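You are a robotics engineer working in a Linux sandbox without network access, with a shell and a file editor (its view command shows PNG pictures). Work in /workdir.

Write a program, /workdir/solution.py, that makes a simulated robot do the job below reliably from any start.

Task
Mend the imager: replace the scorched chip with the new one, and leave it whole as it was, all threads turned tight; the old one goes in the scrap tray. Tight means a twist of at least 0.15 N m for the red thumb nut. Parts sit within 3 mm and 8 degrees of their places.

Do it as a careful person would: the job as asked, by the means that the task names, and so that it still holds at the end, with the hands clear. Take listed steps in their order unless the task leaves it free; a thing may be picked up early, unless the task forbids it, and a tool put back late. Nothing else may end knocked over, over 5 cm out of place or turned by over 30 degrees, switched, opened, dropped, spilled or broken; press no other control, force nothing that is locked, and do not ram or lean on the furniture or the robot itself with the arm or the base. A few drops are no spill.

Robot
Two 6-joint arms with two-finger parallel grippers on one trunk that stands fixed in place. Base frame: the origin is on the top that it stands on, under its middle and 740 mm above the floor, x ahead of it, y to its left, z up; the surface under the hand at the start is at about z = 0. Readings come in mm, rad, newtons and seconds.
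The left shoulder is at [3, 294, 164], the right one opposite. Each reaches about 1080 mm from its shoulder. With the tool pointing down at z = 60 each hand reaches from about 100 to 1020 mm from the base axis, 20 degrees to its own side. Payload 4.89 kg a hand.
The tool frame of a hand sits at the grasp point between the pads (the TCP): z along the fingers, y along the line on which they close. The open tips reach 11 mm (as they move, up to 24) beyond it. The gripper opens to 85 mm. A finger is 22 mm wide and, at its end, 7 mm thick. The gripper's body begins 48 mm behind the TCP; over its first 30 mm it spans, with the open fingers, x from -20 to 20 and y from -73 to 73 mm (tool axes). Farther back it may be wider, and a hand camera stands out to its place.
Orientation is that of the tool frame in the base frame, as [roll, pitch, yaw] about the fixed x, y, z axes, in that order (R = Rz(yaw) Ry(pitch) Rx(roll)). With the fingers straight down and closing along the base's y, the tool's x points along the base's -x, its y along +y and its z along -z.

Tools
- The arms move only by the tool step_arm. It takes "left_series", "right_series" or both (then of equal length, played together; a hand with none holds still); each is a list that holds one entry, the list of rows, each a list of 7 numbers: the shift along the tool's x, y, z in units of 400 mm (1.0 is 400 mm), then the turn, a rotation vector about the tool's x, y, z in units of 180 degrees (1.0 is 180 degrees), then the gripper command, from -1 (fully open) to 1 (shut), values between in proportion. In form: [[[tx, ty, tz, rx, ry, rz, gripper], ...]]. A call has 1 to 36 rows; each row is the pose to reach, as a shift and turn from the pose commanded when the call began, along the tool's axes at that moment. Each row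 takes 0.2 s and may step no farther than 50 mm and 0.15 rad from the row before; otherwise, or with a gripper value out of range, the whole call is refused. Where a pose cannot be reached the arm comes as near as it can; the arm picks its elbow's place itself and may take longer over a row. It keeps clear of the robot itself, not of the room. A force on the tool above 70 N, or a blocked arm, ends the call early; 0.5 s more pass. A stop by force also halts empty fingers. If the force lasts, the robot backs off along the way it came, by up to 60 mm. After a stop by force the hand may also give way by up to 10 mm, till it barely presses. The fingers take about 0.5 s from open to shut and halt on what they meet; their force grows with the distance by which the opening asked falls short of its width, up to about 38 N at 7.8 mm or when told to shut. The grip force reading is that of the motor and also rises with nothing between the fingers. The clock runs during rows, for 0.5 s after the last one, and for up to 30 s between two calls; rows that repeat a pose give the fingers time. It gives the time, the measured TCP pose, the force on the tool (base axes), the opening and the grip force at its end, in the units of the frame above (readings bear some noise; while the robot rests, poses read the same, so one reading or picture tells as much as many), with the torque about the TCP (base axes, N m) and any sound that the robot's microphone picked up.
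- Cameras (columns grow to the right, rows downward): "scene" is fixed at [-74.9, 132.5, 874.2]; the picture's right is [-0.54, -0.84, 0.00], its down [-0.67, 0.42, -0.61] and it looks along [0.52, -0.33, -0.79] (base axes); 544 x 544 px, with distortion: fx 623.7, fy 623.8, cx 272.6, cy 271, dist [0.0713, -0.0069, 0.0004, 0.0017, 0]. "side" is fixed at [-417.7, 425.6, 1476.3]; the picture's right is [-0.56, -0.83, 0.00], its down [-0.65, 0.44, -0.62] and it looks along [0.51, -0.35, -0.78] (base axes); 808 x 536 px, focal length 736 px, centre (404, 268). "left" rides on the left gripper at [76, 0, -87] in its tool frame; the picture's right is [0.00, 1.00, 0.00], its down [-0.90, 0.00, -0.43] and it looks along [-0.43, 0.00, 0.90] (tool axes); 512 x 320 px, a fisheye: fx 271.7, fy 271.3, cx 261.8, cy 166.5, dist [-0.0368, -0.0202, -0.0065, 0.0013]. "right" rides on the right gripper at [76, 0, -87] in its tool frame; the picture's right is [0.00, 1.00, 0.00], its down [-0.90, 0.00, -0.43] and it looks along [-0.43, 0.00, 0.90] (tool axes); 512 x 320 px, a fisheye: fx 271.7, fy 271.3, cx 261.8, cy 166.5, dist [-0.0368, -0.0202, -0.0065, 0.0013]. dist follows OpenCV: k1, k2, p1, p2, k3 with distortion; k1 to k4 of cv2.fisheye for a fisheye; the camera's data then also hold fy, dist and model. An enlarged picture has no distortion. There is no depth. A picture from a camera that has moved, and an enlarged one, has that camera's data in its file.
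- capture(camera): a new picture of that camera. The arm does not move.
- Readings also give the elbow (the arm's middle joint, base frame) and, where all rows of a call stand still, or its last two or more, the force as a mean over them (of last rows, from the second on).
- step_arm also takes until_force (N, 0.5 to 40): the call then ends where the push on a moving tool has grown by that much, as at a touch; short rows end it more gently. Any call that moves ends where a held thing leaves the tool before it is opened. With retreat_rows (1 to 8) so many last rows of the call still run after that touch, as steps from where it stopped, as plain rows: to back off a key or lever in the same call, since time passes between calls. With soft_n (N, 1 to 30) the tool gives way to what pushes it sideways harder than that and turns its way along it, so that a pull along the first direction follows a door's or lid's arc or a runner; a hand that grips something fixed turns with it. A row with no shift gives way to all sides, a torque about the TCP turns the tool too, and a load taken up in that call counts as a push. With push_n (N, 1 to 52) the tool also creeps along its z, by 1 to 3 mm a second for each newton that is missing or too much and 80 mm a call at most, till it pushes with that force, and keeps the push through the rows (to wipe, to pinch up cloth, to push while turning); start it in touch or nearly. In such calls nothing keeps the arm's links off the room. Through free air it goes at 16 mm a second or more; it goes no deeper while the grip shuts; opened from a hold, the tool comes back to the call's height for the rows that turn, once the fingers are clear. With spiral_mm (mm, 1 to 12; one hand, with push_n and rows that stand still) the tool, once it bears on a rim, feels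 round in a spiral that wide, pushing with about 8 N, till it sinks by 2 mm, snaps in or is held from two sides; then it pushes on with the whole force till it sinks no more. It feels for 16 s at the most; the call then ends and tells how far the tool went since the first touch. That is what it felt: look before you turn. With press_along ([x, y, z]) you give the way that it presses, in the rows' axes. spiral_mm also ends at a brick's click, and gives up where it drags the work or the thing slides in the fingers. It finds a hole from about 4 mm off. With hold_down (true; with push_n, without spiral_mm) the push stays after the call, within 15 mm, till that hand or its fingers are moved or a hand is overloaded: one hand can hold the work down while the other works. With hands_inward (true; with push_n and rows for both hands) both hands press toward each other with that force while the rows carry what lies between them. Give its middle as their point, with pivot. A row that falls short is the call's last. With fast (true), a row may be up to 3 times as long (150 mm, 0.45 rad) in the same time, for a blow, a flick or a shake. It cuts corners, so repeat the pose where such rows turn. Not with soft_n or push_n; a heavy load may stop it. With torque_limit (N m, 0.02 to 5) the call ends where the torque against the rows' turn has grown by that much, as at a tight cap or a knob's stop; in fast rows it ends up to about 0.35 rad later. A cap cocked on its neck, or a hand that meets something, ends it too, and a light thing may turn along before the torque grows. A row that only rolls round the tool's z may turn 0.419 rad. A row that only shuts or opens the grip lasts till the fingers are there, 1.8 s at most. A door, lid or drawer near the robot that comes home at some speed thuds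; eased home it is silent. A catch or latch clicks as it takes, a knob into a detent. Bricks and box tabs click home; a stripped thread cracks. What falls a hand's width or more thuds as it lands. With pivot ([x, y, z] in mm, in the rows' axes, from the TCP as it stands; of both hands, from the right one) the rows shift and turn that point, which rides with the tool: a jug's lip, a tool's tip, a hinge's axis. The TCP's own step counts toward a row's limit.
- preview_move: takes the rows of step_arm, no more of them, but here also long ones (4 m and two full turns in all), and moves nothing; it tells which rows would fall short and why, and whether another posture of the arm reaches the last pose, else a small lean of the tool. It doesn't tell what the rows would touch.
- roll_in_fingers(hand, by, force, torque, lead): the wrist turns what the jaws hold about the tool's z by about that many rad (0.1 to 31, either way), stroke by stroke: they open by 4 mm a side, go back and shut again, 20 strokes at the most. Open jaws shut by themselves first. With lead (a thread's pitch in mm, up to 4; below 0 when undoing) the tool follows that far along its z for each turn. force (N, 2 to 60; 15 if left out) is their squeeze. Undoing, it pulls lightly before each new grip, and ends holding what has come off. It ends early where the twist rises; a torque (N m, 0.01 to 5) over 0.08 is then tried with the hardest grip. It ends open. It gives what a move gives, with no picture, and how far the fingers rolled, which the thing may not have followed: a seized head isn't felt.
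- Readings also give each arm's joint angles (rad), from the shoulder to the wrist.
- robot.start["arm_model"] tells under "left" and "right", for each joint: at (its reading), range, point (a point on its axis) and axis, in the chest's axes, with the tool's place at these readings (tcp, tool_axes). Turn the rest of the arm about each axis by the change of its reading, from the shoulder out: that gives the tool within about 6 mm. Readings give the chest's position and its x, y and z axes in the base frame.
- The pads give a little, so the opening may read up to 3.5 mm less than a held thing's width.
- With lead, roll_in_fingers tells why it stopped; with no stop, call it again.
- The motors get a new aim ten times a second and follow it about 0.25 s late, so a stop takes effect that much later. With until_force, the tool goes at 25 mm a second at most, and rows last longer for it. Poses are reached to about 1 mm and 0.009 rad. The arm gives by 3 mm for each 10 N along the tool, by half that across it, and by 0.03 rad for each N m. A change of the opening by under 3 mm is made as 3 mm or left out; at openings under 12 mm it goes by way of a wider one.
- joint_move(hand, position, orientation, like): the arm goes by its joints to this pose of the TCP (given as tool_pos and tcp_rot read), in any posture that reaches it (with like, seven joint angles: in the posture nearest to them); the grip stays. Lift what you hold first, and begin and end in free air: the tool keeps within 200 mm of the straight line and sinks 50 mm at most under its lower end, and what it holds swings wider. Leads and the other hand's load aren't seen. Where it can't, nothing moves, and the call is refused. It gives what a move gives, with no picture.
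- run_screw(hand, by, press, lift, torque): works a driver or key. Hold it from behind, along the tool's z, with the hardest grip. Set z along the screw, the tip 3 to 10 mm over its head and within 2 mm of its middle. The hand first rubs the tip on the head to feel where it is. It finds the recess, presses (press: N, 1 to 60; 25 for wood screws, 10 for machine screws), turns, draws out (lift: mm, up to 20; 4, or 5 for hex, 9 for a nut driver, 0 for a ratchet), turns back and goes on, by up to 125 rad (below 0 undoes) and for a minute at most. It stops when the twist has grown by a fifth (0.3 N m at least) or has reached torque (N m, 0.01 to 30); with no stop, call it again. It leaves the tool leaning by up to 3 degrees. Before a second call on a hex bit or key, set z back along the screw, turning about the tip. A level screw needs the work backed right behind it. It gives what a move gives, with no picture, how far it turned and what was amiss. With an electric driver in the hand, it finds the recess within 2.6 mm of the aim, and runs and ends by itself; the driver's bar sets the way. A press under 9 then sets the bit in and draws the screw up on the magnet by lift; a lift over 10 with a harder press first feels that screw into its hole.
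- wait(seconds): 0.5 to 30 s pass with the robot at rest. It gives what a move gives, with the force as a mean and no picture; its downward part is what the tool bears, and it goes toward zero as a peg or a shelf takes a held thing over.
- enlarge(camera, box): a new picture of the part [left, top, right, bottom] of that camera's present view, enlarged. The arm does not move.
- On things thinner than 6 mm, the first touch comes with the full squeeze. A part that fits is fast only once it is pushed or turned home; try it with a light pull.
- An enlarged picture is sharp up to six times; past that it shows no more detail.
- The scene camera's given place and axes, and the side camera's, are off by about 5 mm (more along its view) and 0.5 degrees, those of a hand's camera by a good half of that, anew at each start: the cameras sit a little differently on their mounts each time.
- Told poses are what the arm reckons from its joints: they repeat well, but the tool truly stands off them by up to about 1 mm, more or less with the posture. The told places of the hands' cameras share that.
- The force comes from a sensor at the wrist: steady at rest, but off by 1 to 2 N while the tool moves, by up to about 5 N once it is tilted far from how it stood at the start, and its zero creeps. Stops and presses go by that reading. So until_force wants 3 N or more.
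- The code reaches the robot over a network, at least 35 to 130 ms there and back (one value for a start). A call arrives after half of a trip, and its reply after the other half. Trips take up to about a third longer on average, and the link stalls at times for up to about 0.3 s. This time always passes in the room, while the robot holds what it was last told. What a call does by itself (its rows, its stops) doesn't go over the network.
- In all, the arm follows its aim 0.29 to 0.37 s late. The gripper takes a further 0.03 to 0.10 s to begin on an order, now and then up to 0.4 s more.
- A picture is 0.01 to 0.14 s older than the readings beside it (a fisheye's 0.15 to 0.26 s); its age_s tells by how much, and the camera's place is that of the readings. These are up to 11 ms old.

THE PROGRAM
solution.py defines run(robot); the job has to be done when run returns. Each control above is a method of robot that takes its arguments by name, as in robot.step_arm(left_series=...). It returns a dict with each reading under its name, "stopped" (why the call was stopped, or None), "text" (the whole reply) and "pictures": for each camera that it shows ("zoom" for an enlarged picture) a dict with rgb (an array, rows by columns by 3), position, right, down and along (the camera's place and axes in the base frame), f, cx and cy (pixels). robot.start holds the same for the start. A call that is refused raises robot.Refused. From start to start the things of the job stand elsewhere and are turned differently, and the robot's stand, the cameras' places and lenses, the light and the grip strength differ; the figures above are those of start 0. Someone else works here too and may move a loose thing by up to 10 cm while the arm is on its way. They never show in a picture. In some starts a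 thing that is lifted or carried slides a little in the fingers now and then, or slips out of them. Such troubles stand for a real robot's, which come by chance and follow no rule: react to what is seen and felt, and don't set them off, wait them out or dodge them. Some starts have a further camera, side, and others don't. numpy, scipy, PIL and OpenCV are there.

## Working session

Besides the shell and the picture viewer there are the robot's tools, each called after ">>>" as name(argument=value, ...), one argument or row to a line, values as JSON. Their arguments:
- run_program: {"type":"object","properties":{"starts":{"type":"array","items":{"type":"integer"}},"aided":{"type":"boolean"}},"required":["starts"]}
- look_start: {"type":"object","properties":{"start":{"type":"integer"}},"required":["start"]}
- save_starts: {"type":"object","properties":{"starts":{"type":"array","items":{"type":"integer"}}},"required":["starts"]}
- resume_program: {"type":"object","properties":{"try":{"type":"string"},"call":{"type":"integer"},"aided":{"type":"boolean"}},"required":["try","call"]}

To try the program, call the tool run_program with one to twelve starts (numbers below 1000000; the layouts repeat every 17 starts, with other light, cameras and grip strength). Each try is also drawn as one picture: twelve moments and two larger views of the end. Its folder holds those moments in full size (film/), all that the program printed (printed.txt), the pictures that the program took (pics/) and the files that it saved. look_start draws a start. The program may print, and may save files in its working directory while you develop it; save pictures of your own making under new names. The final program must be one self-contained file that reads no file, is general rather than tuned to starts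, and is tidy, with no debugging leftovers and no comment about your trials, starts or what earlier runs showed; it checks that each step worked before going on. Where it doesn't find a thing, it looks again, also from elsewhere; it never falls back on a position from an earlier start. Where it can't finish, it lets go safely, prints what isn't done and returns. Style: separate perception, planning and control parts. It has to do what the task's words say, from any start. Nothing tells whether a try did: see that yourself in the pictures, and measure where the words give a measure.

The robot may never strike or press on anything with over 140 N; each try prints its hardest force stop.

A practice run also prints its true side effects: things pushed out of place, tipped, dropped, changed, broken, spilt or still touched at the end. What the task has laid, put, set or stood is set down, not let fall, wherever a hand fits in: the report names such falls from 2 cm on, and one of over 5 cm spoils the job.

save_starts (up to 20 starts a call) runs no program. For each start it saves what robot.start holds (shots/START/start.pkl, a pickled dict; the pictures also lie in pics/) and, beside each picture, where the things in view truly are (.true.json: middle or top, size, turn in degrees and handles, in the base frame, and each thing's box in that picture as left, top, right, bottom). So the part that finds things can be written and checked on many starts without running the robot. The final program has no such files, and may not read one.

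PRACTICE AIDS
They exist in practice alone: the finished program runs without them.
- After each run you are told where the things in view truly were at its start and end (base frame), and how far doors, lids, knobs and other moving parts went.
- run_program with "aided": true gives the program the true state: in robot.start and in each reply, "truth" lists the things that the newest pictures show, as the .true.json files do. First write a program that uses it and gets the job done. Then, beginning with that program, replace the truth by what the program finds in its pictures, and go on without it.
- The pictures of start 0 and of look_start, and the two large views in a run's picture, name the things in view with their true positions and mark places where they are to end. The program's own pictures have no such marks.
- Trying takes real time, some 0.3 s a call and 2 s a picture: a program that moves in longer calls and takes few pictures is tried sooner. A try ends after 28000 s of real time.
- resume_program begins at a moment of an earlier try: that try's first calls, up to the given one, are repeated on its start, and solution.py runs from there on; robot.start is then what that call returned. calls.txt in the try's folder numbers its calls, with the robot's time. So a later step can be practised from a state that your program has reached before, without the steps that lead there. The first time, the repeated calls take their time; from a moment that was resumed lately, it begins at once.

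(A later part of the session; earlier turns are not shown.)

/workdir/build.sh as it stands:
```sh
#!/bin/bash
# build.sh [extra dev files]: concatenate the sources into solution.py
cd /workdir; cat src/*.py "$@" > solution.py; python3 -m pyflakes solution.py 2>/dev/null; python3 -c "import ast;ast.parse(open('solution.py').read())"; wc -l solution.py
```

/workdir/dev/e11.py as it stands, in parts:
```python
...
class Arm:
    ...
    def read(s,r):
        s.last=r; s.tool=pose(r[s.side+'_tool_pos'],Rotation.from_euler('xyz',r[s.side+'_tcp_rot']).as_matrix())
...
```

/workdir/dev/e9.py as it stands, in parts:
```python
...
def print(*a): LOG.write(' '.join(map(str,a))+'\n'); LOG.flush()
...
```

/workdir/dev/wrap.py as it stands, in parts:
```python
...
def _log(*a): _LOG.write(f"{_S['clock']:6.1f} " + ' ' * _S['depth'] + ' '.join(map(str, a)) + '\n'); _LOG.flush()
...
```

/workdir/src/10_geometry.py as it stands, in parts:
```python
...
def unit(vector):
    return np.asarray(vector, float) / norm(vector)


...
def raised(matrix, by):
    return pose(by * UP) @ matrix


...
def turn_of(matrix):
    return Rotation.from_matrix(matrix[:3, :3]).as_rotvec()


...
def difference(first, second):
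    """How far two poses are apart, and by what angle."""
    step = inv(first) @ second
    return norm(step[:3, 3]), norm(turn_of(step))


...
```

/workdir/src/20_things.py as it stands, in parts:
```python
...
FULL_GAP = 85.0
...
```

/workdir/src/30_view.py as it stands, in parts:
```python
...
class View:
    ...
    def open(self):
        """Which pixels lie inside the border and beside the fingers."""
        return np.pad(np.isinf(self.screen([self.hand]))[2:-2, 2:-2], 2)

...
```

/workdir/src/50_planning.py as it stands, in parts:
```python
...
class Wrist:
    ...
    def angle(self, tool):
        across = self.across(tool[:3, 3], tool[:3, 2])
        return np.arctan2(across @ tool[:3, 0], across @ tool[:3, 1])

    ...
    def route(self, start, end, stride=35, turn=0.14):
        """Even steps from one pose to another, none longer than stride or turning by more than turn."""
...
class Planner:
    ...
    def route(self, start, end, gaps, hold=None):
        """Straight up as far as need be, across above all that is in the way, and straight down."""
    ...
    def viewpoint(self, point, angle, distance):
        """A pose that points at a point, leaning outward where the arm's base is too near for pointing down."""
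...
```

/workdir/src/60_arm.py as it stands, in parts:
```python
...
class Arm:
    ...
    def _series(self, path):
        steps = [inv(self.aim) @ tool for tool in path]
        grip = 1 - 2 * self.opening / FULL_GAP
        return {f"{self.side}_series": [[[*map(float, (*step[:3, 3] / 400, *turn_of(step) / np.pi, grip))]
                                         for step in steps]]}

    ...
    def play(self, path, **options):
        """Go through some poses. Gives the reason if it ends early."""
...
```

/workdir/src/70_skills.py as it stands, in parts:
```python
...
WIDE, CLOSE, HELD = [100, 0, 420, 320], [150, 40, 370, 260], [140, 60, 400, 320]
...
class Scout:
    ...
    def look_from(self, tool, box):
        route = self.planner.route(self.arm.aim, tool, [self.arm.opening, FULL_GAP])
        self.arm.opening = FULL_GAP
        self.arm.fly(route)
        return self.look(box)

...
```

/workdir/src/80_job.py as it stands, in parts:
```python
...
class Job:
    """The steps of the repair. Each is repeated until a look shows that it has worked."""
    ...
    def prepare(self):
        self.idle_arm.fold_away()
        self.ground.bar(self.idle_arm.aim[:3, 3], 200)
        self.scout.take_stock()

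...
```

```bash
cd /workdir; cat src/60_* src/70_*
```

```text
# --------------------------------------------------------------------------------------
# Control: the arm
# --------------------------------------------------------------------------------------


class Arm:
    """Drives one arm by poses in the base frame, and keeps its latest readings."""

    def __init__(self, robot, side):
        self.robot, self.side = robot, side
        self.wrist = Wrist(robot.start["arm_model"][side])
        self._read(robot.start)
        self.aim = self.tool
        self.opening = FULL_GAP

    def _read(self, reply):
        self.tool = pose(reply[f"{self.side}_tool_pos"],
                         Rotation.from_euler("xyz", reply[f"{self.side}_tcp_rot"]).as_matrix())
        self.gap = reply[f"{self.side}_finger_gap"]
        self.force = reply.get(f"{self.side}_mean force", reply[f"{self.side}_wrist_force"])

    def _series(self, path):
        steps = [inv(self.aim) @ tool for tool in path]
        grip = 1 - 2 * self.opening / FULL_GAP
        return {f"{self.side}_series": [[[*map(float, (*step[:3, 3] / 400, *turn_of(step) / np.pi, grip))]
                                         for step in steps]]}

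    def reaches(self, tools):
        path = [tool for start, end in zip([self.aim, *tools], tools) for tool in self.wrist.route(start, end, 150, 0.5)]
        return "every row is in reach" in self.robot.preview_move(**self._series(path))

    def play(self, path, **options):
        """Go through some poses. Gives the reason if it ends early."""
        for first in range(0, len(path), 36):
            rows = path[first:first + 36]
            reply = self.robot.step_arm(**self._series(rows), **options)
            self._read(reply)
            short = "out of reach" in reply["text"]
            self.aim = self.tool if reply["stopped"] or short or "push_n" in options else rows[-1]
            if short:
                raise Mishap("the arm could not reach a pose")
            if "left the tool" in (reply["stopped"] or ""):
                raise Mishap("the part slipped out of the fingers")
            if reply["stopped"]:
                return reply["stopped"]
        return None

    def fly(self, path):
        """Go through free air and come to rest; the pose read there corrects the one taken as commanded."""
        stopped = self.play(path + path[-1:] * 2)
        if stopped:
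            raise Mishap(f"the arm was stopped on its way: {stopped}")
        self.aim = self.wrist.between(self.aim, self.tool, 0.5)

    def move(self, tool):
        self.fly(self.wrist.route(self.aim, tool))

    def rise_to(self, height):
        self.move(raised(self.aim, max(0, height - self.aim[2, 3])))

    def feel(self, tool, force, stride=5):
        """Go slowly to a pose. Gives whether it was reached without meeting such a force."""
        return not self.play(self.wrist.route(self.aim, tool, stride) + [tool] * 2, until_force=force)

    def grip(self, opening):
        self.opening = opening
        self.play([self.aim] * 2)

    def stroke(self, by, advance, **options):
        """Roll about the tool's axis while advancing along it. Gives the reason if it ends early."""
        shares = np.linspace(0, 1, 2 + int(abs(by) / 0.4))[1:]
        return self.play([self.aim @ level(0, 0, share * advance, share * by) for share in shares], **options)

    def pull(self, by):
        """Rise a little. Gives by how many newtons the hand is held back there."""
        self.play([self.aim] * 3)
        before = self.force[2]
        self.play([raised(self.aim, by)] * 4)
        return before - self.force[2]

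    def wiggle_in(self):
        """Press lightly, and feel round till the held part sinks."""
        self.play([self.aim] * 3, push_n=8, spiral_mm=3)

    def tighten(self, torque):
        """Turn what is between the fingers clockwise. Gives whether the twist rose to the torque."""
        reply = self.robot.roll_in_fingers(hand=self.side, by=8, lead=PITCH, torque=torque)
        self._read(reply)
        self.aim, self.opening = self.tool, self.gap
        return "rose to the torque" in reply["text"]

    def fold_away(self):
        """Raise the hand, draw it in till the upper arm stands upright, and only then swing it aside."""
        self.rise_to(400)
        base = np.append(self.wrist.base, 0)
        across = self.wrist.across(self.aim[:3, 3])
        ahead = np.cross(across, UP)
        self.move(pose(min(0, 390 - ahead @ (self.aim[:3, 3] - base)) * ahead) @ self.aim)
        self.move(moved(self.aim, pose(base), (0, 0, 0, 0, 0, max(0, -0.33 - np.arctan2(ahead[1], ahead[0])))))


# --------------------------------------------------------------------------------------
# Control: looking for things
# --------------------------------------------------------------------------------------

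WIDE, CLOSE, HELD = [100, 0, 420, 320], [150, 40, 370, 260], [140, 60, 400, 320]
SURVEY_HEIGHT = 340
SURVEYS = [[(450, -350, 2.7), (280, -230, 2.7), (220, -40, 1.5), (300, -200, -1.2)],
           [(420, -130, 0.0), (480, -420, -0.5), (330, -500, 1.5), (260, -150, 0.3)]]
SURE, FAIR, DOUBTFUL = 0.7, 0.56, 0.4


class Scout:
    """Takes the hand camera where it is needed, and keeps the things' poses up to date."""

    def __init__(self, arm, kit, ground, planner):
        self.arm, self.kit, self.ground, self.planner = arm, kit, ground, planner
        self.mount = np.eye(4)

    def look(self, box):
        picture = self.arm.robot.enlarge(camera=self.arm.side, box=box)["pictures"]["zoom"]
        return View(picture, self.arm.tool, self.arm.gap, self.mount)

    def look_from(self, tool, box):
        route = self.planner.route(self.arm.aim, tool, [self.arm.opening, FULL_GAP])
        self.arm.opening = FULL_GAP
        self.arm.fly(route)
        return self.look(box)

    def circle(self, point, distance, box, count):
        """Views of a point from several sides, each taken only when it is asked for."""
        first = np.clip(self.arm.wrist.angle(self.arm.aim), -2.6, 2.6)
        for k in range(count):
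            angle = (first - np.copysign(2 * np.pi / count * k, first) + np.pi) % (2 * np.pi) - np.pi
            for nearby in angle + np.array([0, 0.4, -0.4, 0.8, -0.8]):
                tool = self.planner.viewpoint(point, np.clip(nearby, -2.7, 2.7), distance)
                if self.arm.reaches([raised(self.arm.aim, 30), tool]):
                    yield self.look_from(tool, box)
                    break

    def survey(self, spots):
        """Views of the whole table from above everything on it."""
        return [self.look_from(self.arm.wrist.tool((x, y, SURVEY_HEIGHT), angle), WIDE) for x, y, angle in spots]

    def find_imager(self, views):
        """Whether the imager was found. Views from round it also tell how the camera sits on its mount."""
        kit = self.kit
        sightings = search(views, kit.whole, [], self.ground.low)
        if not sightings or sightings[0].merit < 0.35:
            return False
        imager = lens_forward(views, level(*sightings[0].pose[:2, 3], 0, yaw_of(sightings[0].pose)))
        outlines = [(kit.housing.shape, np.eye(4))] + [(part.shape, part.seat) for part in (kit.board, *kit.nuts)]
        self.mount, imager = calibrate(views, outlines, imager, self.mount, (6, 4, 3, 2))
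        kit.assemble(imager)
        close = list(self.circle(apply(imager, 75 * UP), 105, CLOSE, 4))
        self.mount, imager = calibrate(views + close, outlines, imager, self.mount, (12, 9, 6, 4, 3, 2, 2))
        kit.assemble(imager)
        views += close
        return agreement(close, kit.housing.shape, imager, kit.placed(kit.housing)) > DOUBTFUL

    def take_stock(self):
        """Find the imager, the tray and the new chip, and map the table."""
        self.arm.rise_to(SURVEY_HEIGHT)
        views = []
        for spots in SURVEYS:
            views += self.survey(spots)
            if self.find_imager(views):
                break
        else:
            raise Failure("the imager was not found")
        for seen in search(views, self.kit.tray, self.kit.placed(), self.ground.low)[:1]:
            self.kit.tray.pose = seen.pose
        self.ground.learn(views, self.kit.placed())
        self.locate(self.kit.tray, views)
        self.locate(self.kit.new_chip, views)

    def guesses(self, thing, expected, views):
        """Poses worth a close look: where the thing should be, then what ever wider looks suggest."""
        def best_in(pictures):
            places = []
            for seen in search(pictures, thing, self.kit.placed(thing), self.ground.low):
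                if len(places) < 3 and all(thing.apart(seen.pose, place) > 30 for place in places):
                    places.append(seen.pose)
            return places

        if expected is not None:
            yield expected
            yield from best_in(list(self.circle(apply(expected, thing.shape.centre), 150, WIDE, 3)))
        yield from best_in(views) if views else ()
        for spots in SURVEYS:
            yield from best_in(self.survey(spots))

    def examine(self, thing, guess):
        """The best sighting of a thing at or near a guess, from as many sides as it takes to be sure of it."""
        others, centre = self.kit.placed(thing), apply(guess, thing.shape.centre)
        region = self.ground.low & (distance_from(centre) < 70)
        views, seen = [], Sighting(guess, 0)
        for view in self.circle(centre, 100 if thing.grips else 140, CLOSE, 3):
            views.append(view)
            seen = find_lying(views, thing, guess, others)
            shift, turn = difference(guess @ pose(thing.shape.centre), seen.pose @ pose(thing.shape.centre))
            if seen.merit > SURE and shift < 0.9 * len(views) and turn < 0.06 * len(views) and guess[2, 2] > 0.999:
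                break
            if len(views) > 1:
                seen = max([seen, *search(views, thing, others, region)[:1]], key=lambda sighting: sighting.merit)
                if seen.merit > SURE:
                    break
        if seen.merit > DOUBTFUL:
            seen = settled(views, thing, seen, others)
            self.ground.learn(views, [*others, (thing.shape, seen.pose)])
        return seen

    def locate(self, thing, views=()):
        """Bring a thing's pose up to date. Only a sighting in views that were aimed right at it counts."""
        expected, best = thing.pose, Sighting(None, DOUBTFUL)
        for guess in self.guesses(thing, expected, views):
            seen = self.examine(thing, guess)
            if seen.merit > DOUBTFUL and thing.apart(seen.pose, guess) > 20:
                guess, seen = seen.pose, self.examine(thing, seen.pose)
            if seen.merit > best.merit and thing.apart(seen.pose, guess) <= 20:
                best = seen
            if best.merit > FAIR:
                break
        if best.pose is None:
            raise Failure(f"the {thing.name} was not found")
        thing.pose = thing.alike(best.pose, np.eye(4) if expected is None else expected)

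    def gauge(self, thing):
        """Measure a thing that has been located more exactly, from all sides."""
        views = list(self.circle(thing.centre, 100, CLOSE, 3))
        thing.pose = refine(views, thing, thing.pose, ANY_WAY, self.kit.placed(thing)).pose

    def check_hold(self, hold):
        """Bring a hold up to date with how the part lies in the fingers."""
        tool = self.arm.tool
        seen = find_in_hand(self.look(HELD), hold.part, tool @ hold.pose, hold.grip.pinch, self.kit.placed(hold.part))
        if seen.merit < DOUBTFUL:
            raise Mishap(f"the {hold.part.name} does not lie in the fingers as it should")
        hold.pose = inv(tool) @ hold.part.alike(seen.pose, tool @ hold.pose)


# --------------------------------------------------------------------------------------
# Control: handling the parts
# --------------------------------------------------------------------------------------

SWEEP = 2.6
ADVANCE = PITCH * SWEEP / np.pi
SNUG, TIGHT = 0.12, 0.35


class Hand:
    """Takes, puts and turns parts."""

    def __init__(self, arm, kit, ground, planner, scout):
        self.arm, self.kit, self.ground, self.planner, self.scout = arm, kit, ground, planner, scout
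        self.hold = None

    def travel(self, tool, opening):
        """Go to a pose above all that is in the way, and slowly where the hand comes near things."""
        gaps = [self.hold.grip.width] if self.hold else [self.arm.opening, opening]
        shortfall = self.planner.shortfalls([tool], gaps, self.hold)[0]
        route = self.planner.route(self.arm.aim, raised(tool, shortfall), gaps, self.hold)
        self.arm.opening = opening
        self.arm.fly(route)
        if shortfall > 1 and not self.arm.feel(tool, 12):
            self.arm.move(route[-1])
            raise Mishap("the hand met something on its way down")

    def reach_round(self, tool, grip):
        """Bring the open fingers to both sides of a part."""
        self.travel(backed_off(tool, 40), grip.opening)
        if not self.arm.feel(tool, 12) and difference(self.arm.tool, tool)[0] > 2:
            self.arm.move(backed_off(tool, 40))
            raise Mishap("the fingers met something on their way down")

    def close_on(self, grip):
        self.arm.grip(0)
        if abs(self.arm.gap - grip.width) > 4:
            self.let_go(grip)
            raise Mishap("the fingers did not close on the part")

    def let_go(self, grip):
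        self.hold = None
        self.arm.grip(min(FULL_GAP, max(grip.opening, self.arm.gap + 8)))
        self.arm.move(backed_off(self.arm.aim, 40))

    def lift(self):
        """Raise the held part straight up till it is clear of the studs and all else."""
        rise = max(12, self.planner.shortfalls([self.arm.aim], [self.hold.grip.width], self.hold)[0])
        if not self.arm.feel(raised(self.arm.aim, rise), 40):
            self.hold.part.pose = self.arm.tool @ self.hold.pose
            self.let_go(self.hold.grip)
            raise Mishap("the part is stuck")

    def pick(self, hold):
        self.reach_round(hold.tool_for(hold.part.pose), hold.grip)
        self.close_on(hold.grip)
        try:
            self.scout.check_hold(hold)
        except Mishap:
            self.let_go(hold.grip)
            raise
        self.hold = hold
        self.lift()

    def put(self, target):
        """Carry the held part to a target, look how it lies in the fingers by now, and lower it."""
        hold = self.hold
        hover = (STUD_TOP + 12 if target.in_imager else LOOSE_HEIGHT + 12) - target.pose[2, 3]
        self.travel(raised(hold.tool_for(target.pose), hover), 0)
        self.scout.check_hold(hold)
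        heights = self.planner.heights(hold.part)
        if not np.isfinite(self.planner.cost_of_putting(hold, target, heights)):
            raise Mishap(f"the {hold.part.name} has slid in the fingers")
        above, tool = raised(hold.tool_for(target.pose), hover - 6), self.planner.release_pose(hold, target, heights)
        self.arm.move(above)
        if target.in_imager:
            self.fit(above, tool)
        elif not self.arm.feel(raised(tool, -0.4), 12, stride=3) and self.arm.tool[2, 3] > tool[2, 3] + 3:
            self.ground.bar(target.pose[:3, 3], 20)
            raise Mishap("something is in the way where the part was to go")
        hold.part.pose = target.pose
        self.let_go(hold.grip)

    def fit(self, above, tool):
        """Lower the held part over the studs or between the guides, feeling for its way where it catches."""
        if self.arm.feel(raised(tool, 0.5), 6, stride=3):
            return
        for _ in range(4):
            self.arm.wiggle_in()
            if self.arm.tool[2, 3] < tool[2, 3] + 1.5:
                return
        self.arm.feel(raised(self.arm.aim, above[2, 3] - self.arm.aim[2, 3]), 40)
        raise Mishap(f"the {self.hold.part.name} did not go down into its place")

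    def recover(self):
        """Find out after a mishap whether the part is still held; if not, it is sought below the hand."""
        if self.hold:
            self.arm.grip(0)
            if self.arm.gap < self.hold.grip.width - 4:
                part, self.hold.part.pose = self.hold.part, self.arm.tool @ self.hold.pose
                drop = -overlap(heights_of(self.kit.placed(part)), apply(part.pose, part.shape.outline))
                part.pose = raised(part.pose, -max(drop, 0))
                self.hold = None
                self.arm.move(backed_off(self.arm.aim, 50))

    def over_nut(self, nut, angle):
        """Bring the open fingers round a nut on its stud."""
        grip = nut.grips[0]
        height = nut.pose[2, 3] + grip.pinch[2] - grip.depth + tip_reach(grip.width)
        tool = self.arm.wrist.tool((*self.kit.seat_of(nut)[:2, 3], height), angle)
        self.reach_round(tool, grip)
        return tool, grip

    def wind_back(self, grip, tool):
        self.arm.grip(grip.opening)
        self.arm.stroke(self.arm.wrist.angle(tool) - self.arm.wrist.angle(self.arm.aim), 0)
        self.arm.move(tool)

    def unscrew(self, nut):
        """Turn a nut off its stud, and lift it."""
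        tool, grip = self.over_nut(nut, SWEEP)
        below = tool[2, 3] - nut.pose[2, 3]
        for _ in range(14):
            self.close_on(grip)
            self.arm.stroke(-2 * SWEEP, -ADVANCE)
            tool = raised(tool, ADVANCE)
            nut.pose = raised(self.kit.seat_of(nut), tool[2, 3] - below - nut.seat[2, 3])
            if nut.pose[2, 3] > nut.seat[2, 3] + NUT_ON_STUD - 1.5:
                if self.arm.pull(2.5) < 2.5:
                    self.hold = Hold(nut, grip, pose(below * UP, (np.pi, 0, 0)))
                    self.lift()
                    return
                self.arm.play([raised(self.arm.aim, -2.5)])
            self.wind_back(grip, tool)
        self.let_go(grip)
        raise Mishap("the nut does not come off")

    def screw_down(self, nut, by):
        """Turn a nut so far down its stud, unless it comes to bear before that."""
        tool, grip = self.over_nut(nut, -SWEEP)
        strokes = int(np.ceil(by / ADVANCE))
        for stroke in range(strokes):
            if stroke:
                self.wind_back(grip, raised(tool, -stroke * by / strokes))
            self.close_on(grip)
            bears = self.arm.stroke(2 * np.pi * by / strokes / PITCH, by / strokes, torque_limit=SNUG)
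            nut.pose = raised(nut.pose, -by / strokes)
            if bears:
                break
        self.let_go(grip)

    def tighten(self, nut, torque):
        """Turn a nut on till the twist has risen to a torque."""
        _, grip = self.over_nut(nut, 0)
        reached = any(self.arm.tighten(torque) for _ in range(3))
        self.let_go(grip)
        if not reached:
            raise Mishap("the nut turns without coming tight")
        nut.pose = self.kit.seat_of(nut)
```

```bash
cd /workdir; cat src/80_*; cat dev/summ.py; cat dev/lib.py; tail -30 runs/018_start3/log.txt; ls runs | tail -30
```

```text
# --------------------------------------------------------------------------------------
# The job
# --------------------------------------------------------------------------------------

ATTEMPTS = 10


class Job:
    """The steps of the repair. Each is repeated until a look shows that it has worked."""

    def __init__(self, robot):
        self.arm, self.idle_arm, self.kit = Arm(robot, "right"), Arm(robot, "left"), Kit()
        self.ground = Ground(self.arm.wrist.base)
        self.planner = Planner(self.arm.wrist, self.kit, self.ground, self.arm.reaches)
        self.scout = Scout(self.arm, self.kit, self.ground, self.planner)
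        self.hand = Hand(self.arm, self.kit, self.ground, self.planner, self.scout)

    def steps(self):
        kit = self.kit
        return [("look over the table", self.prepare, ()),
                *((f"take off the {part.name}", self.take_off, (part,)) for part in [*kit.nuts, *kit.stack[::-1]]),
                ("put the scorched chip in the scrap tray", self.scrap, (kit.old_chip,)),
                *((f"fit the {part.name}", self.refit, (part,)) for part in [kit.new_chip, *kit.stack]),
                *(("screw on the thumb nut", self.run_down, (nut,)) for nut in kit.nuts),
                ("turn the thumb nuts tight", self.fasten, ())]

    def prepare(self):
        self.idle_arm.fold_away()
        self.ground.bar(self.idle_arm.aim[:3, 3], 200)
        self.scout.take_stock()

    def on_table(self, part):
        return part.pose[2, 3] < 1.5 and part.pose[2, 2] > np.cos(0.1)

    def in_tray(self, part):
        return np.all(np.abs(apply(inv(self.kit.tray.pose), part.centre)) < (55, 40, 22))

    def offset_from_seat(self, part):
        """How far a part is beside its seat, how far above it, and how much it is turned against it."""
        seat = self.kit.seat_of(part)
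        where = part.alike(part.pose, seat)
        beside = apply(where, part.shape.centre) - apply(seat, part.shape.centre)
        return norm(beside[:2]), beside[2], difference(where, seat)[1]

    def in_place(self, part):
        """Whether a part is in its seat; for a nut, whether it is on its stud."""
        beside, above, turn = self.offset_from_seat(part)
        if part.round:
            return beside < 3 and -2 < above < NUT_ON_STUD + 2 and turn < 0.2
        return beside < 2 and abs(above) < 1.3 and turn < 0.07

    @contextmanager
    def attempt(self, part):
        try:
            yield
        except Mishap as mishap:
            print(f"{part.name}: {mishap}; trying again")
            self.hand.recover()

    def bring(self, part, targets, arrived, watched=()):
        """Move a part to one of some targets, by way of the table where it has to be taken anew."""
        spoilt = []
        for _ in range(ATTEMPTS):
            with self.attempt(part):
                if not self.hand.hold:
                    for thing in (*watched, part):
                        self.scout.locate(thing)
                    if arrived(part):
                        return
                    self.take(part, targets(part), spoilt)
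                self.hand.put(self.planner.choose_target(self.hand.hold, targets(part)))
        raise Failure(f"the {part.name} could not be brought to its place")

    def take(self, part, targets, spoilt):
        if self.in_place(part) and part.round:
            self.hand.unscrew(part)
            return
        if self.in_place(part):
            part.pose = part.alike(self.kit.seat_of(part), part.pose)
        hold = self.planner.choose_grasp(part, targets, spoilt)
        spoilt.append(hold.tool_for(part.pose))
        self.hand.pick(hold)

    def or_table(self, targets):
        return lambda part: targets(part) + self.planner.targets_on_table(part, cost=8)

    def take_off(self, part):
        self.bring(part, self.planner.targets_on_table, self.on_table)

    def scrap(self, part):
        self.bring(part, self.or_table(self.planner.targets_in_tray), self.in_tray, [self.kit.tray])

    def refit(self, part):
        self.bring(part, self.or_table(self.planner.targets_in_imager), self.in_place)

    def run_down(self, nut):
        """Put a nut on its stud and turn it down to just above the cooler; anew if its thread does not catch."""
        before = np.inf
        for _ in range(ATTEMPTS):
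            self.refit(nut)
            self.scout.gauge(nut)
            gap = self.offset_from_seat(nut)[1]
            if gap < 1.4:
                return
            with self.attempt(nut):
                if gap > max(before, NUT_ON_STUD) - 1:
                    before = np.inf
                    self.hand.unscrew(nut)
                else:
                    before = gap
                    self.hand.screw_down(nut, min(gap, NUT_ON_STUD - 0.5) - 0.8)
        raise Failure("a thumb nut does not go down its stud")

    def fasten(self):
        """Tighten the nuts in turn, since one alone would tip the stack, and see that all sits as it should."""
        kit = self.kit
        for _ in range(3):
            with self.attempt(kit.nuts[0]):
                for torque, nut in itertools.product((SNUG, TIGHT), kit.nuts):
                    self.hand.tighten(nut, torque)
                for part in (kit.cooler, *kit.nuts):
                    self.scout.gauge(part)
                    if not self.in_place(part) or self.offset_from_seat(part)[1] > 1.3:
                        raise Mishap(f"the {part.name} does not sit down")
                return
        raise Failure("the thumb nuts do not come tight on the cooler")

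    def withdraw(self):
        """Set down what is still held, and lift the hand clear."""
        if self.hand.hold:
            hold = self.hand.hold
            try:
                self.hand.put(self.planner.choose_target(hold, self.planner.targets_on_table(hold.part)))
            except Mishap:
                self.arm.feel(raised(self.arm.aim, -self.arm.aim[2, 3]), 6)
                self.hand.let_go(hold.grip)
        self.arm.rise_to(220)


def run(robot):
    job = Job(robot)
    steps = job.steps()
    try:
        while steps:
            _, step, things = steps[0]
            step(*things)
            steps.pop(0)
        print("The imager is mended.")
    except (Failure, Mishap, robot.Refused) as trouble:
        print(f"Stopped: {trouble}. Not done: {'; '.join(name for name, _, _ in steps)}.")
    try:
        job.withdraw()
    except (Mishap, robot.Refused) as trouble:
        print(f"The hand could not be drawn clear: {trouble}")
import sys,re,glob
# prints the unusual lines of logs
for d in sorted(glob.glob('/workdir/runs/'+sys.argv[1]+'*')):
    L=open(d+'/log.txt').read().split('\n'); print('#####',d.split('/')[-1],L[-2][:40])
    for l in L:
        m=re.search(r' m (\d\.\d\d)',l); e=re.search(r'err \[(.*?)\]',l)
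        bad=('!!' in l and 'pick' not in l) or 'preview no' in l or ('STOP' in l) or (m and float(m[1])<0.7) or (e and max(abs(float(x)) for x in e[1].split())>1.9) or 'Trace' in l or 'Error' in l
        if bad: print(re.sub(r'stopped in row \d+ \(right hand\): ','',re.sub(' +',' ',l))[:150])
import glob,pickle,time,json,sys,os
for f in sorted(glob.glob('/workdir/src/*.py')): exec(compile(open(f).read(),f,'exec'))
def overlay(view,things,scale=1,col=(255,0,255)):
    im=cv2.resize(view.rgb.astype('u1'),None,fx=scale,fy=scale,interpolation=cv2.INTER_CUBIC)
    for sh,w in things:
        L=sh.edges_seen_from(apply(inv(w),view.eye))
        for u in view.project(apply(w,L[:,:3])): cv2.circle(im,(int((u[0]+.5)*scale),int((u[1]+.5)*scale)),0,col,-1)
    return im
def save(ims,cols,name='/workdir/pics/a.png',size=None):
    if size: ims=[cv2.resize(i,(size,size*i.shape[0]//i.shape[1]),interpolation=cv2.INTER_AREA) for i in ims]
    ims=list(ims)+[np.zeros_like(ims[0])]*(-len(ims)%cols)
    cv2.imwrite(name,np.vstack([np.hstack(ims[i:i+cols]) for i in range(0,len(ims),cols)])[...,::-1])
class Run:
    def __init__(s,name):
        s.dir=glob.glob(f'/workdir/runs/{name}')[0]; s.V=pickle.load(open(s.dir+'/views.pkl','rb'))
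    def view(s,n):
        d=s.V[n]; v=View({**d['pic'],'rgb':cv2.imread(f'{s.dir}/w{n:03d}.png')[...,::-1]},d['tool'],d['gap'],d['mount']); v.n=n; v.truth={t['name']:t for t in d['truth'] if 'centre' in t}; return v
    def kit(s,n):
        k=Kit()
        for t,p in zip(k.all,s.V[n]['poses']): t.pose=p
        return k
def P(m): return f"[{m[0,3]:.1f} {m[1,3]:.1f} {m[2,3]:.1f} yaw {np.degrees(yaw_of(m)):.0f} tilt {np.degrees(np.arccos(np.clip(m[2,2],-1,1))):.1f}]"
def show(v,th,where,others=(),r=100,s=2):
    pts,nr,goal,off,cl=v.match(th.shape,where,2,others)
    u=np.clip(v.project(apply(where,th.shape.centre)).astype(int),0,511)
    im=np.pad(v.rgb.astype('u1'),((r,r),(r,r),(0,0)))[u[1]:u[1]+2*r,u[0]:u[0]+2*r]
    im=cv2.resize(im,(400,400),interpolation=cv2.INTER_CUBIC); s=200/r
    for p,o,c in zip(v.project(apply(where,pts)),off,cl):
        g=c*(abs(o)<1.6)
        cv2.circle(im,tuple(int(x) for x in (p-u+r+.5)*s),1,(0,255,0) if g>.5 else (255,0,255),-1)
    return im

  37.7 Traceback (most recent call last):
  File "solution.py", line 1675, in run
    try: _run(_Proxy(robot))
         ~~~~^^^^^^^^^^^^^^^
  File "solution.py", line 1590, in run
    step(*things)
    ~~~~^^^^^^^^^
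  File "solution.py", line 1652, in g
    _S['step'] = k; _save(job); _log(f"== {k} {name} call {_S['calls']}"); f(*a)
                                                                           ~^^^^
  File "solution.py", line 1474, in prepare
    self.scout.take_stock()
    ~~~~~~~~~~~~~~~~~~~~~^^
  File "solution.py", line 1209, in take_stock
    if self.find_imager(views):
       ~~~~~~~~~~~~~~~~^^^^^^^
  File "solution.py", line 1197, in find_imager
    close = list(self.circle(apply(imager, 75 * UP), 105, CLOSE, 4))
  File "solution.py", line 1179, in circle
    if self.arm.reaches([raised(self.arm.aim, 30), tool]):
       ~~~~~~~~~~~~~~~~^^^^^^^^^^^^^^^^^^^^^^^^^^^^^^^^^^
  File "solution.py", line 1072, in reaches
    return "every row is in reach" in self.robot.preview_move(**self._series(path))
                                      ~~~~~~~~~~~~~~~~~~~~~~~^^^^^^^^^^^^^^^^^^^^^^
  File "solution.py", line 1620, in call
    if n == 'preview_move' and 'every row is in reach' not in r: _log('preview no', r[:230].replace(chr(10), ' | '))
                                                                                    ~^^^^^^
KeyError: slice(None, 230, None)

  37.7 END 3.683523571
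012_start3
012_start4
012_start5
012_start6
012_start7
012_start8
012_start9
013_start0
014_start0
015_start0
015_start1
016_start1
017_start10
017_start14
017_start15
017_start2
017_start3
017_start5
018_start11
018_start12
018_start13
018_start16
018_start17
018_start18
018_start3
018_start4
018_start6
018_start7
018_start8
018_start9
```

```bash
cd /workdir; python3 - <<'E'
s=open('dev/wrap.py').read()
s=s.replace("""if n == 'preview_move' and 'every row is in reach' not in r: _log('preview no', r[:230].replace(chr(10), ' | '))""","""if n == 'preview_move' and 'every row is in reach' not in r['text']: _log('preview no', r['text'][:260].replace(chr(10), ' | '))""")
open('dev/wrap.py','w').write(s)
E
cat > dev/exp2.py <<'E'
def _run(robot):
    job = Job(robot)
    r = robot._r.preview_move(**job.arm._series([raised(job.arm.aim, 20)]))
    print(type(r), type(r).__mro__, dict(r))
    job.prepare()
E
./build.sh dev/wrap.py dev/exp2.py
```

```text
1682 solution.py
```

>>> run_program(
  starts=[3],
  aided=true,
)

```text
start 3: the program ran to its end; ended at 64 s after 39 calls; force stops 0; side effects: none; picture: runs/019_start3/film.png
truly, at the start (base frame, mm): new chip middle [174.0, -108.0, 10.0], turned 105.0 degrees; chip driver board middle [242.0, -182.0, 76.0], turned -45.0 degrees; backing plate middle [242.0, -182.0, 76.0], turned -45.0 degrees; finned chip cooler middle [242.0, -182.0, 90.0], turned -45.0 degrees; red thumb nut middle [216.0, -156.0, 101.0], turned -45.0 degrees; red thumb nut middle [268.0, -209.0, 101.0], turned -45.0 degrees; scrap tray top [449.0, -308.0, 4.0], turned -45.0 degrees; imager leaflet middle [360.0, 95.0, 133.0], turned -37.0 degrees; scrap tray middle [449.0, -308.0, 13.0], turned -45.0 degrees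; chip carrier middle [346.0, -382.0, 6.0], turned -45.0 degrees
truly, at the end (base frame, mm): new chip middle [174.0, -108.0, 10.0], turned 105.0 degrees; chip driver board middle [242.0, -182.0, 76.0], turned -45.0 degrees; backing plate middle [242.0, -182.0, 76.0], turned -45.0 degrees; finned chip cooler middle [242.0, -182.0, 90.0], turned -45.0 degrees; red thumb nut middle [216.0, -156.0, 101.0], turned -45.0 degrees; red thumb nut middle [268.0, -209.0, 101.0], turned -45.0 degrees; scrap tray top [449.0, -308.0, 4.0], turned -45.0 degrees; imager leaflet middle [360.0, 95.0, 133.0], turned -37.0 degrees; chip carrier middle [346.0, -382.0, 6.0], turned -45.0 degrees; scrap tray middle [449.0, -308.0, 13.0], turned -45.0 degrees
<class 'dict'> (<class 'dict'>, <class 'object'>) {'stopped': None, 'text': 'every row is in reach', 'every row is in reach': '', 'truth': [{'name': 'new chip', 'centre': [174.0, -108.0, 10.0], 'size': [42.0, 32.0, 10.0], 'yaw': 105.0, 'tilt': 12, 'foot_top_z': [0.0, 20.0]}, {'name': 'chip driver board', 'centre': [242.0, -182.0, 76.0], 'size': [112.0, 56.0, 13.0], 'yaw': -45.0, 'tilt': 0, 'foot_top_z': [70.0, 83.0]}, {'name': 'backing plate', 'centre': [242.0, -182.0, 76.0], 'size': [90.0, 28.0, 8.0], 'yaw': -45.0, 'tilt': 0, 'foot_top_z': [72.0, 80.0]}, {'name': 'finned chip cooler', 'centre': [242.0, -182.0, 90.0], 'size': [92.0, 34.0, 20.0], 'yaw': -45.0, 'tilt': 0, 'foot_top_z': [80.0, 100.0]}, {'name': 'red thumb nut', 'centre': [216.0, -156.0, 101.0], 'size': [23.0, 23.0, 32.0], 'yaw': -45.0, 'tilt': 0, 'foot_top_z': [85.0, 117.0]}, {'name': 'red thumb nut', 'centre': [268.0, -209.0, 101.0], 'size': [23.0, 23.0, 32.0], 'yaw': -45.0, 'tilt': 0, 'foot_top_z': [85.0, 117.0]}, {'name': 'scrap tray', 'top': [449.0, -308.0, 4.0],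 'size': [120.0, 90.0], 'yaw': -45.0}, {'name': 'imager leaflet', 'centre': [360.0, 95.0, 133.0], 'size': [420.0, 193.0, 265.0], 'yaw': -37.0, 'tilt': 0, 'foot_top_z': [0.0, 265.0]}, {'name': 'scrap tray', 'centre': [449.0, -308.0, 13.0], 'size': [130.0, 100.0, 25.0], 'yaw': -45.0, 'tilt': 0, 'foot_top_z': [0.0, 25.0]}, {'name': 'chip carrier', 'centre': [346.0, -382.0, 6.0], 'size': [70.0, 60.0, 11.0], 'yaw': -45.0, 'tilt': 0, 'foot_top_z': [0.0, 11.0]}], 'pictures': {}}
```

```bash
cd /workdir; cat runs/019_start3/log.txt | cut -c1-330; grep -h "preview no" runs/017*/log.txt | head
```

```text
  24.9 search -> imager w[0, 1, 2, 3] [241.2 -179.1 -0.0 yaw -45 tilt 0.0] 0.61 
  24.9 calibrate -> [ 2.2  3.3 -1.8] [ 0.0008  0.0023 -0.0005] [241.2 -182.3 0.0 yaw -45 tilt 0.0] 
  37.7 preview no right hand would fall short: row 8, 9, 10, 11 (row 8: joint 6 at its end (1 is at the shoulder); short by 2.0 mm and 1.92 rad; another posture of the arm reaches the last pose)
  37.7 preview no right hand would fall short: row 8, 9, 10 (row 8: joint 6 at its end (1 is at the shoulder); short by 3.0 mm and 1.798 rad; another posture of the arm reaches the last pose)
  37.7 preview no right hand would fall short: row 8, 9, 10, 11 (row 8: joint 6 at its end (1 is at the shoulder); short by 2.0 mm and 1.92 rad; another posture of the arm reaches the last pose)
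  37.7 preview no right hand would fall short: row 8, 9 (row 8: joint 6 at its end (1 is at the shoulder); short by 2.0 mm and 1.745 rad; another posture of the arm reaches the last pose)
  37.7 preview no right hand would fall short: row 8, 9, 10, 11 (row 8: joint 6 at its end (1 is at the shoulder); short by 2.0 mm and 1.92 rad; another posture of the arm reaches the last pose)
  37.7 calibrate -> [ 2.4  2.7 -1.5] [-0.0002  0.0017 -0.0004] [241.5 -182.5 0.0 yaw -45 tilt 0.0] 
  37.7 search -> scrap tray w[0, 1, 2, 3, 4, 5, 6] [448.1 -307.8 -0.0 yaw -45 tilt 0.0] 0.64 cpu 4.2
  51.7 examine -> scrap tray w8 [448.3 -307.7 -0.0 yaw -45 tilt 0.0] m 0.74 err [-0.7  0.3 -0.5] T yaw -45.0 tilt 0 
  51.7 search -> new chip w[0, 1, 2, 3, 4, 5, 6] [173.9 -108.7 4.8 yaw 105 tilt 9.0] 0.83 cpu 3.1
  64.1  search -> new chip w[9, 10] [175.0 -108.7 5.3 yaw -75 tilt 12.3] 0.84 
  64.1 examine -> new chip w10 [175.0 -108.8 5.4 yaw 104 tilt 13.2] m 0.86 err [ 0.1 -0.2  0.2] T yaw 105.0 tilt 12 
  64.1 END 14.303461473
  39.3 preview no
 293.9  preview no
 316.1  preview no
 500.0  preview no
 806.6  preview no
 923.4  preview no
1138.2  preview no
  42.5 preview no
 307.8  preview no
 307.8  preview no
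```

```bash
cd /workdir; python3 - <<'E'
s=open('src/60_arm.py').read()
old=s[s.index("    def _series(self, path):"):s.index("    def play(self")]
new='''    def _series(self, path):
        """The rows for some poses. Their rotation vectors run on past half a turn instead of flipping over."""
        rows, last = [], np.zeros(3)
        for step in inv(self.aim) @ path:
            turn = turn_of(step)
            last = turn - 2 * np.pi * unit(turn) if norm(turn - last) > np.pi else turn
            rows.append([*map(float, (*step[:3, 3] / 400, *last / np.pi, 1 - 2 * self.opening / FULL_GAP))])
        return {f"{self.side}_series": [rows]}

    def reaches(self, tools):
        legs = [self.wrist.route(start, end, 150, 0.5) for start, end in zip([self.aim, *tools], tools)]
        return "every row is in reach" in self.robot.preview_move(**self._series(sum(legs, [])))["text"]

'''
s=s.replace(old,new)
open('src/60_arm.py','w').write(s)
E
cat > dev/exp2.py <<'E'
def _run(robot):
    job = Job(robot)
    job.prepare()
    a = job.arm
    for pt, ang in (((300, -200, 20), 2.7), ((300, -200, 20), -2.7), ((150, -300, 20), 2.7), ((400, -100, 20), -2.7), ((120, -200, 10), 2.7)):
        t = job.planner.viewpoint(np.array(pt, float), ang, 150)
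        print(a.reaches([raised(a.aim, 30), t]))
        job.scout.look_from(t, WIDE)
        print(difference(a.tool, t), a.wrist.angle(a.tool))
E
./build.sh dev/wrap.py dev/exp2.py
```

```text
1689 solution.py
```

>>> run_program(
  starts=[3],
  aided=true,
)

```text
start 3: the program ran to its end; ended at 117 s after 55 calls; force stops 0; side effects: none; picture: runs/020_start3/film.png
truly, at the start (base frame, mm): new chip middle [174.0, -108.0, 10.0], turned 105.0 degrees; chip driver board middle [242.0, -182.0, 76.0], turned -45.0 degrees; backing plate middle [242.0, -182.0, 76.0], turned -45.0 degrees; finned chip cooler middle [242.0, -182.0, 90.0], turned -45.0 degrees; red thumb nut middle [216.0, -156.0, 101.0], turned -45.0 degrees; red thumb nut middle [268.0, -209.0, 101.0], turned -45.0 degrees; scrap tray top [449.0, -308.0, 4.0], turned -45.0 degrees; imager leaflet middle [360.0, 95.0, 133.0], turned -37.0 degrees; scrap tray middle [449.0, -308.0, 13.0], turned -45.0 degrees; chip carrier middle [346.0, -382.0, 6.0], turned -45.0 degrees
truly, at the end (base frame, mm): new chip middle [174.0, -108.0, 10.0], turned 105.0 degrees; chip driver board middle [242.0, -182.0, 76.0], turned -45.0 degrees; backing plate middle [242.0, -182.0, 76.0], turned -45.0 degrees; finned chip cooler middle [242.0, -182.0, 90.0], turned -45.0 degrees; red thumb nut middle [216.0, -156.0, 101.0], turned -45.0 degrees; red thumb nut middle [268.0, -209.0, 101.0], turned -45.0 degrees; scrap tray top [449.0, -308.0, 4.0], turned -45.0 degrees; imager leaflet middle [360.0, 95.0, 133.0], turned -37.0 degrees; chip carrier middle [346.0, -382.0, 6.0], turned -45.0 degrees; scrap tray middle [449.0, -308.0, 13.0], turned -45.0 degrees
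True
(np.float64(1.0999999999999976), np.float64(0.00572144141982691)) 2.704392172990981
True
(np.float64(0.36055512754635677), np.float64(0.004681281896129946)) -2.698635234868586
True
(np.float64(0.7596136176047027), np.float64(0.0020216760138714253)) 2.6964807399782456
True
(np.float64(0.9201411131466539), np.float64(0.0054689404539536805)) -2.6930220394560633
True
(np.float64(0.3442509025962055), np.float64(0.005870589067468703)) 2.6963733429125845
```

```bash
cd /workdir; ./build.sh dev/wrap.py
```

```text
1680 solution.py
```

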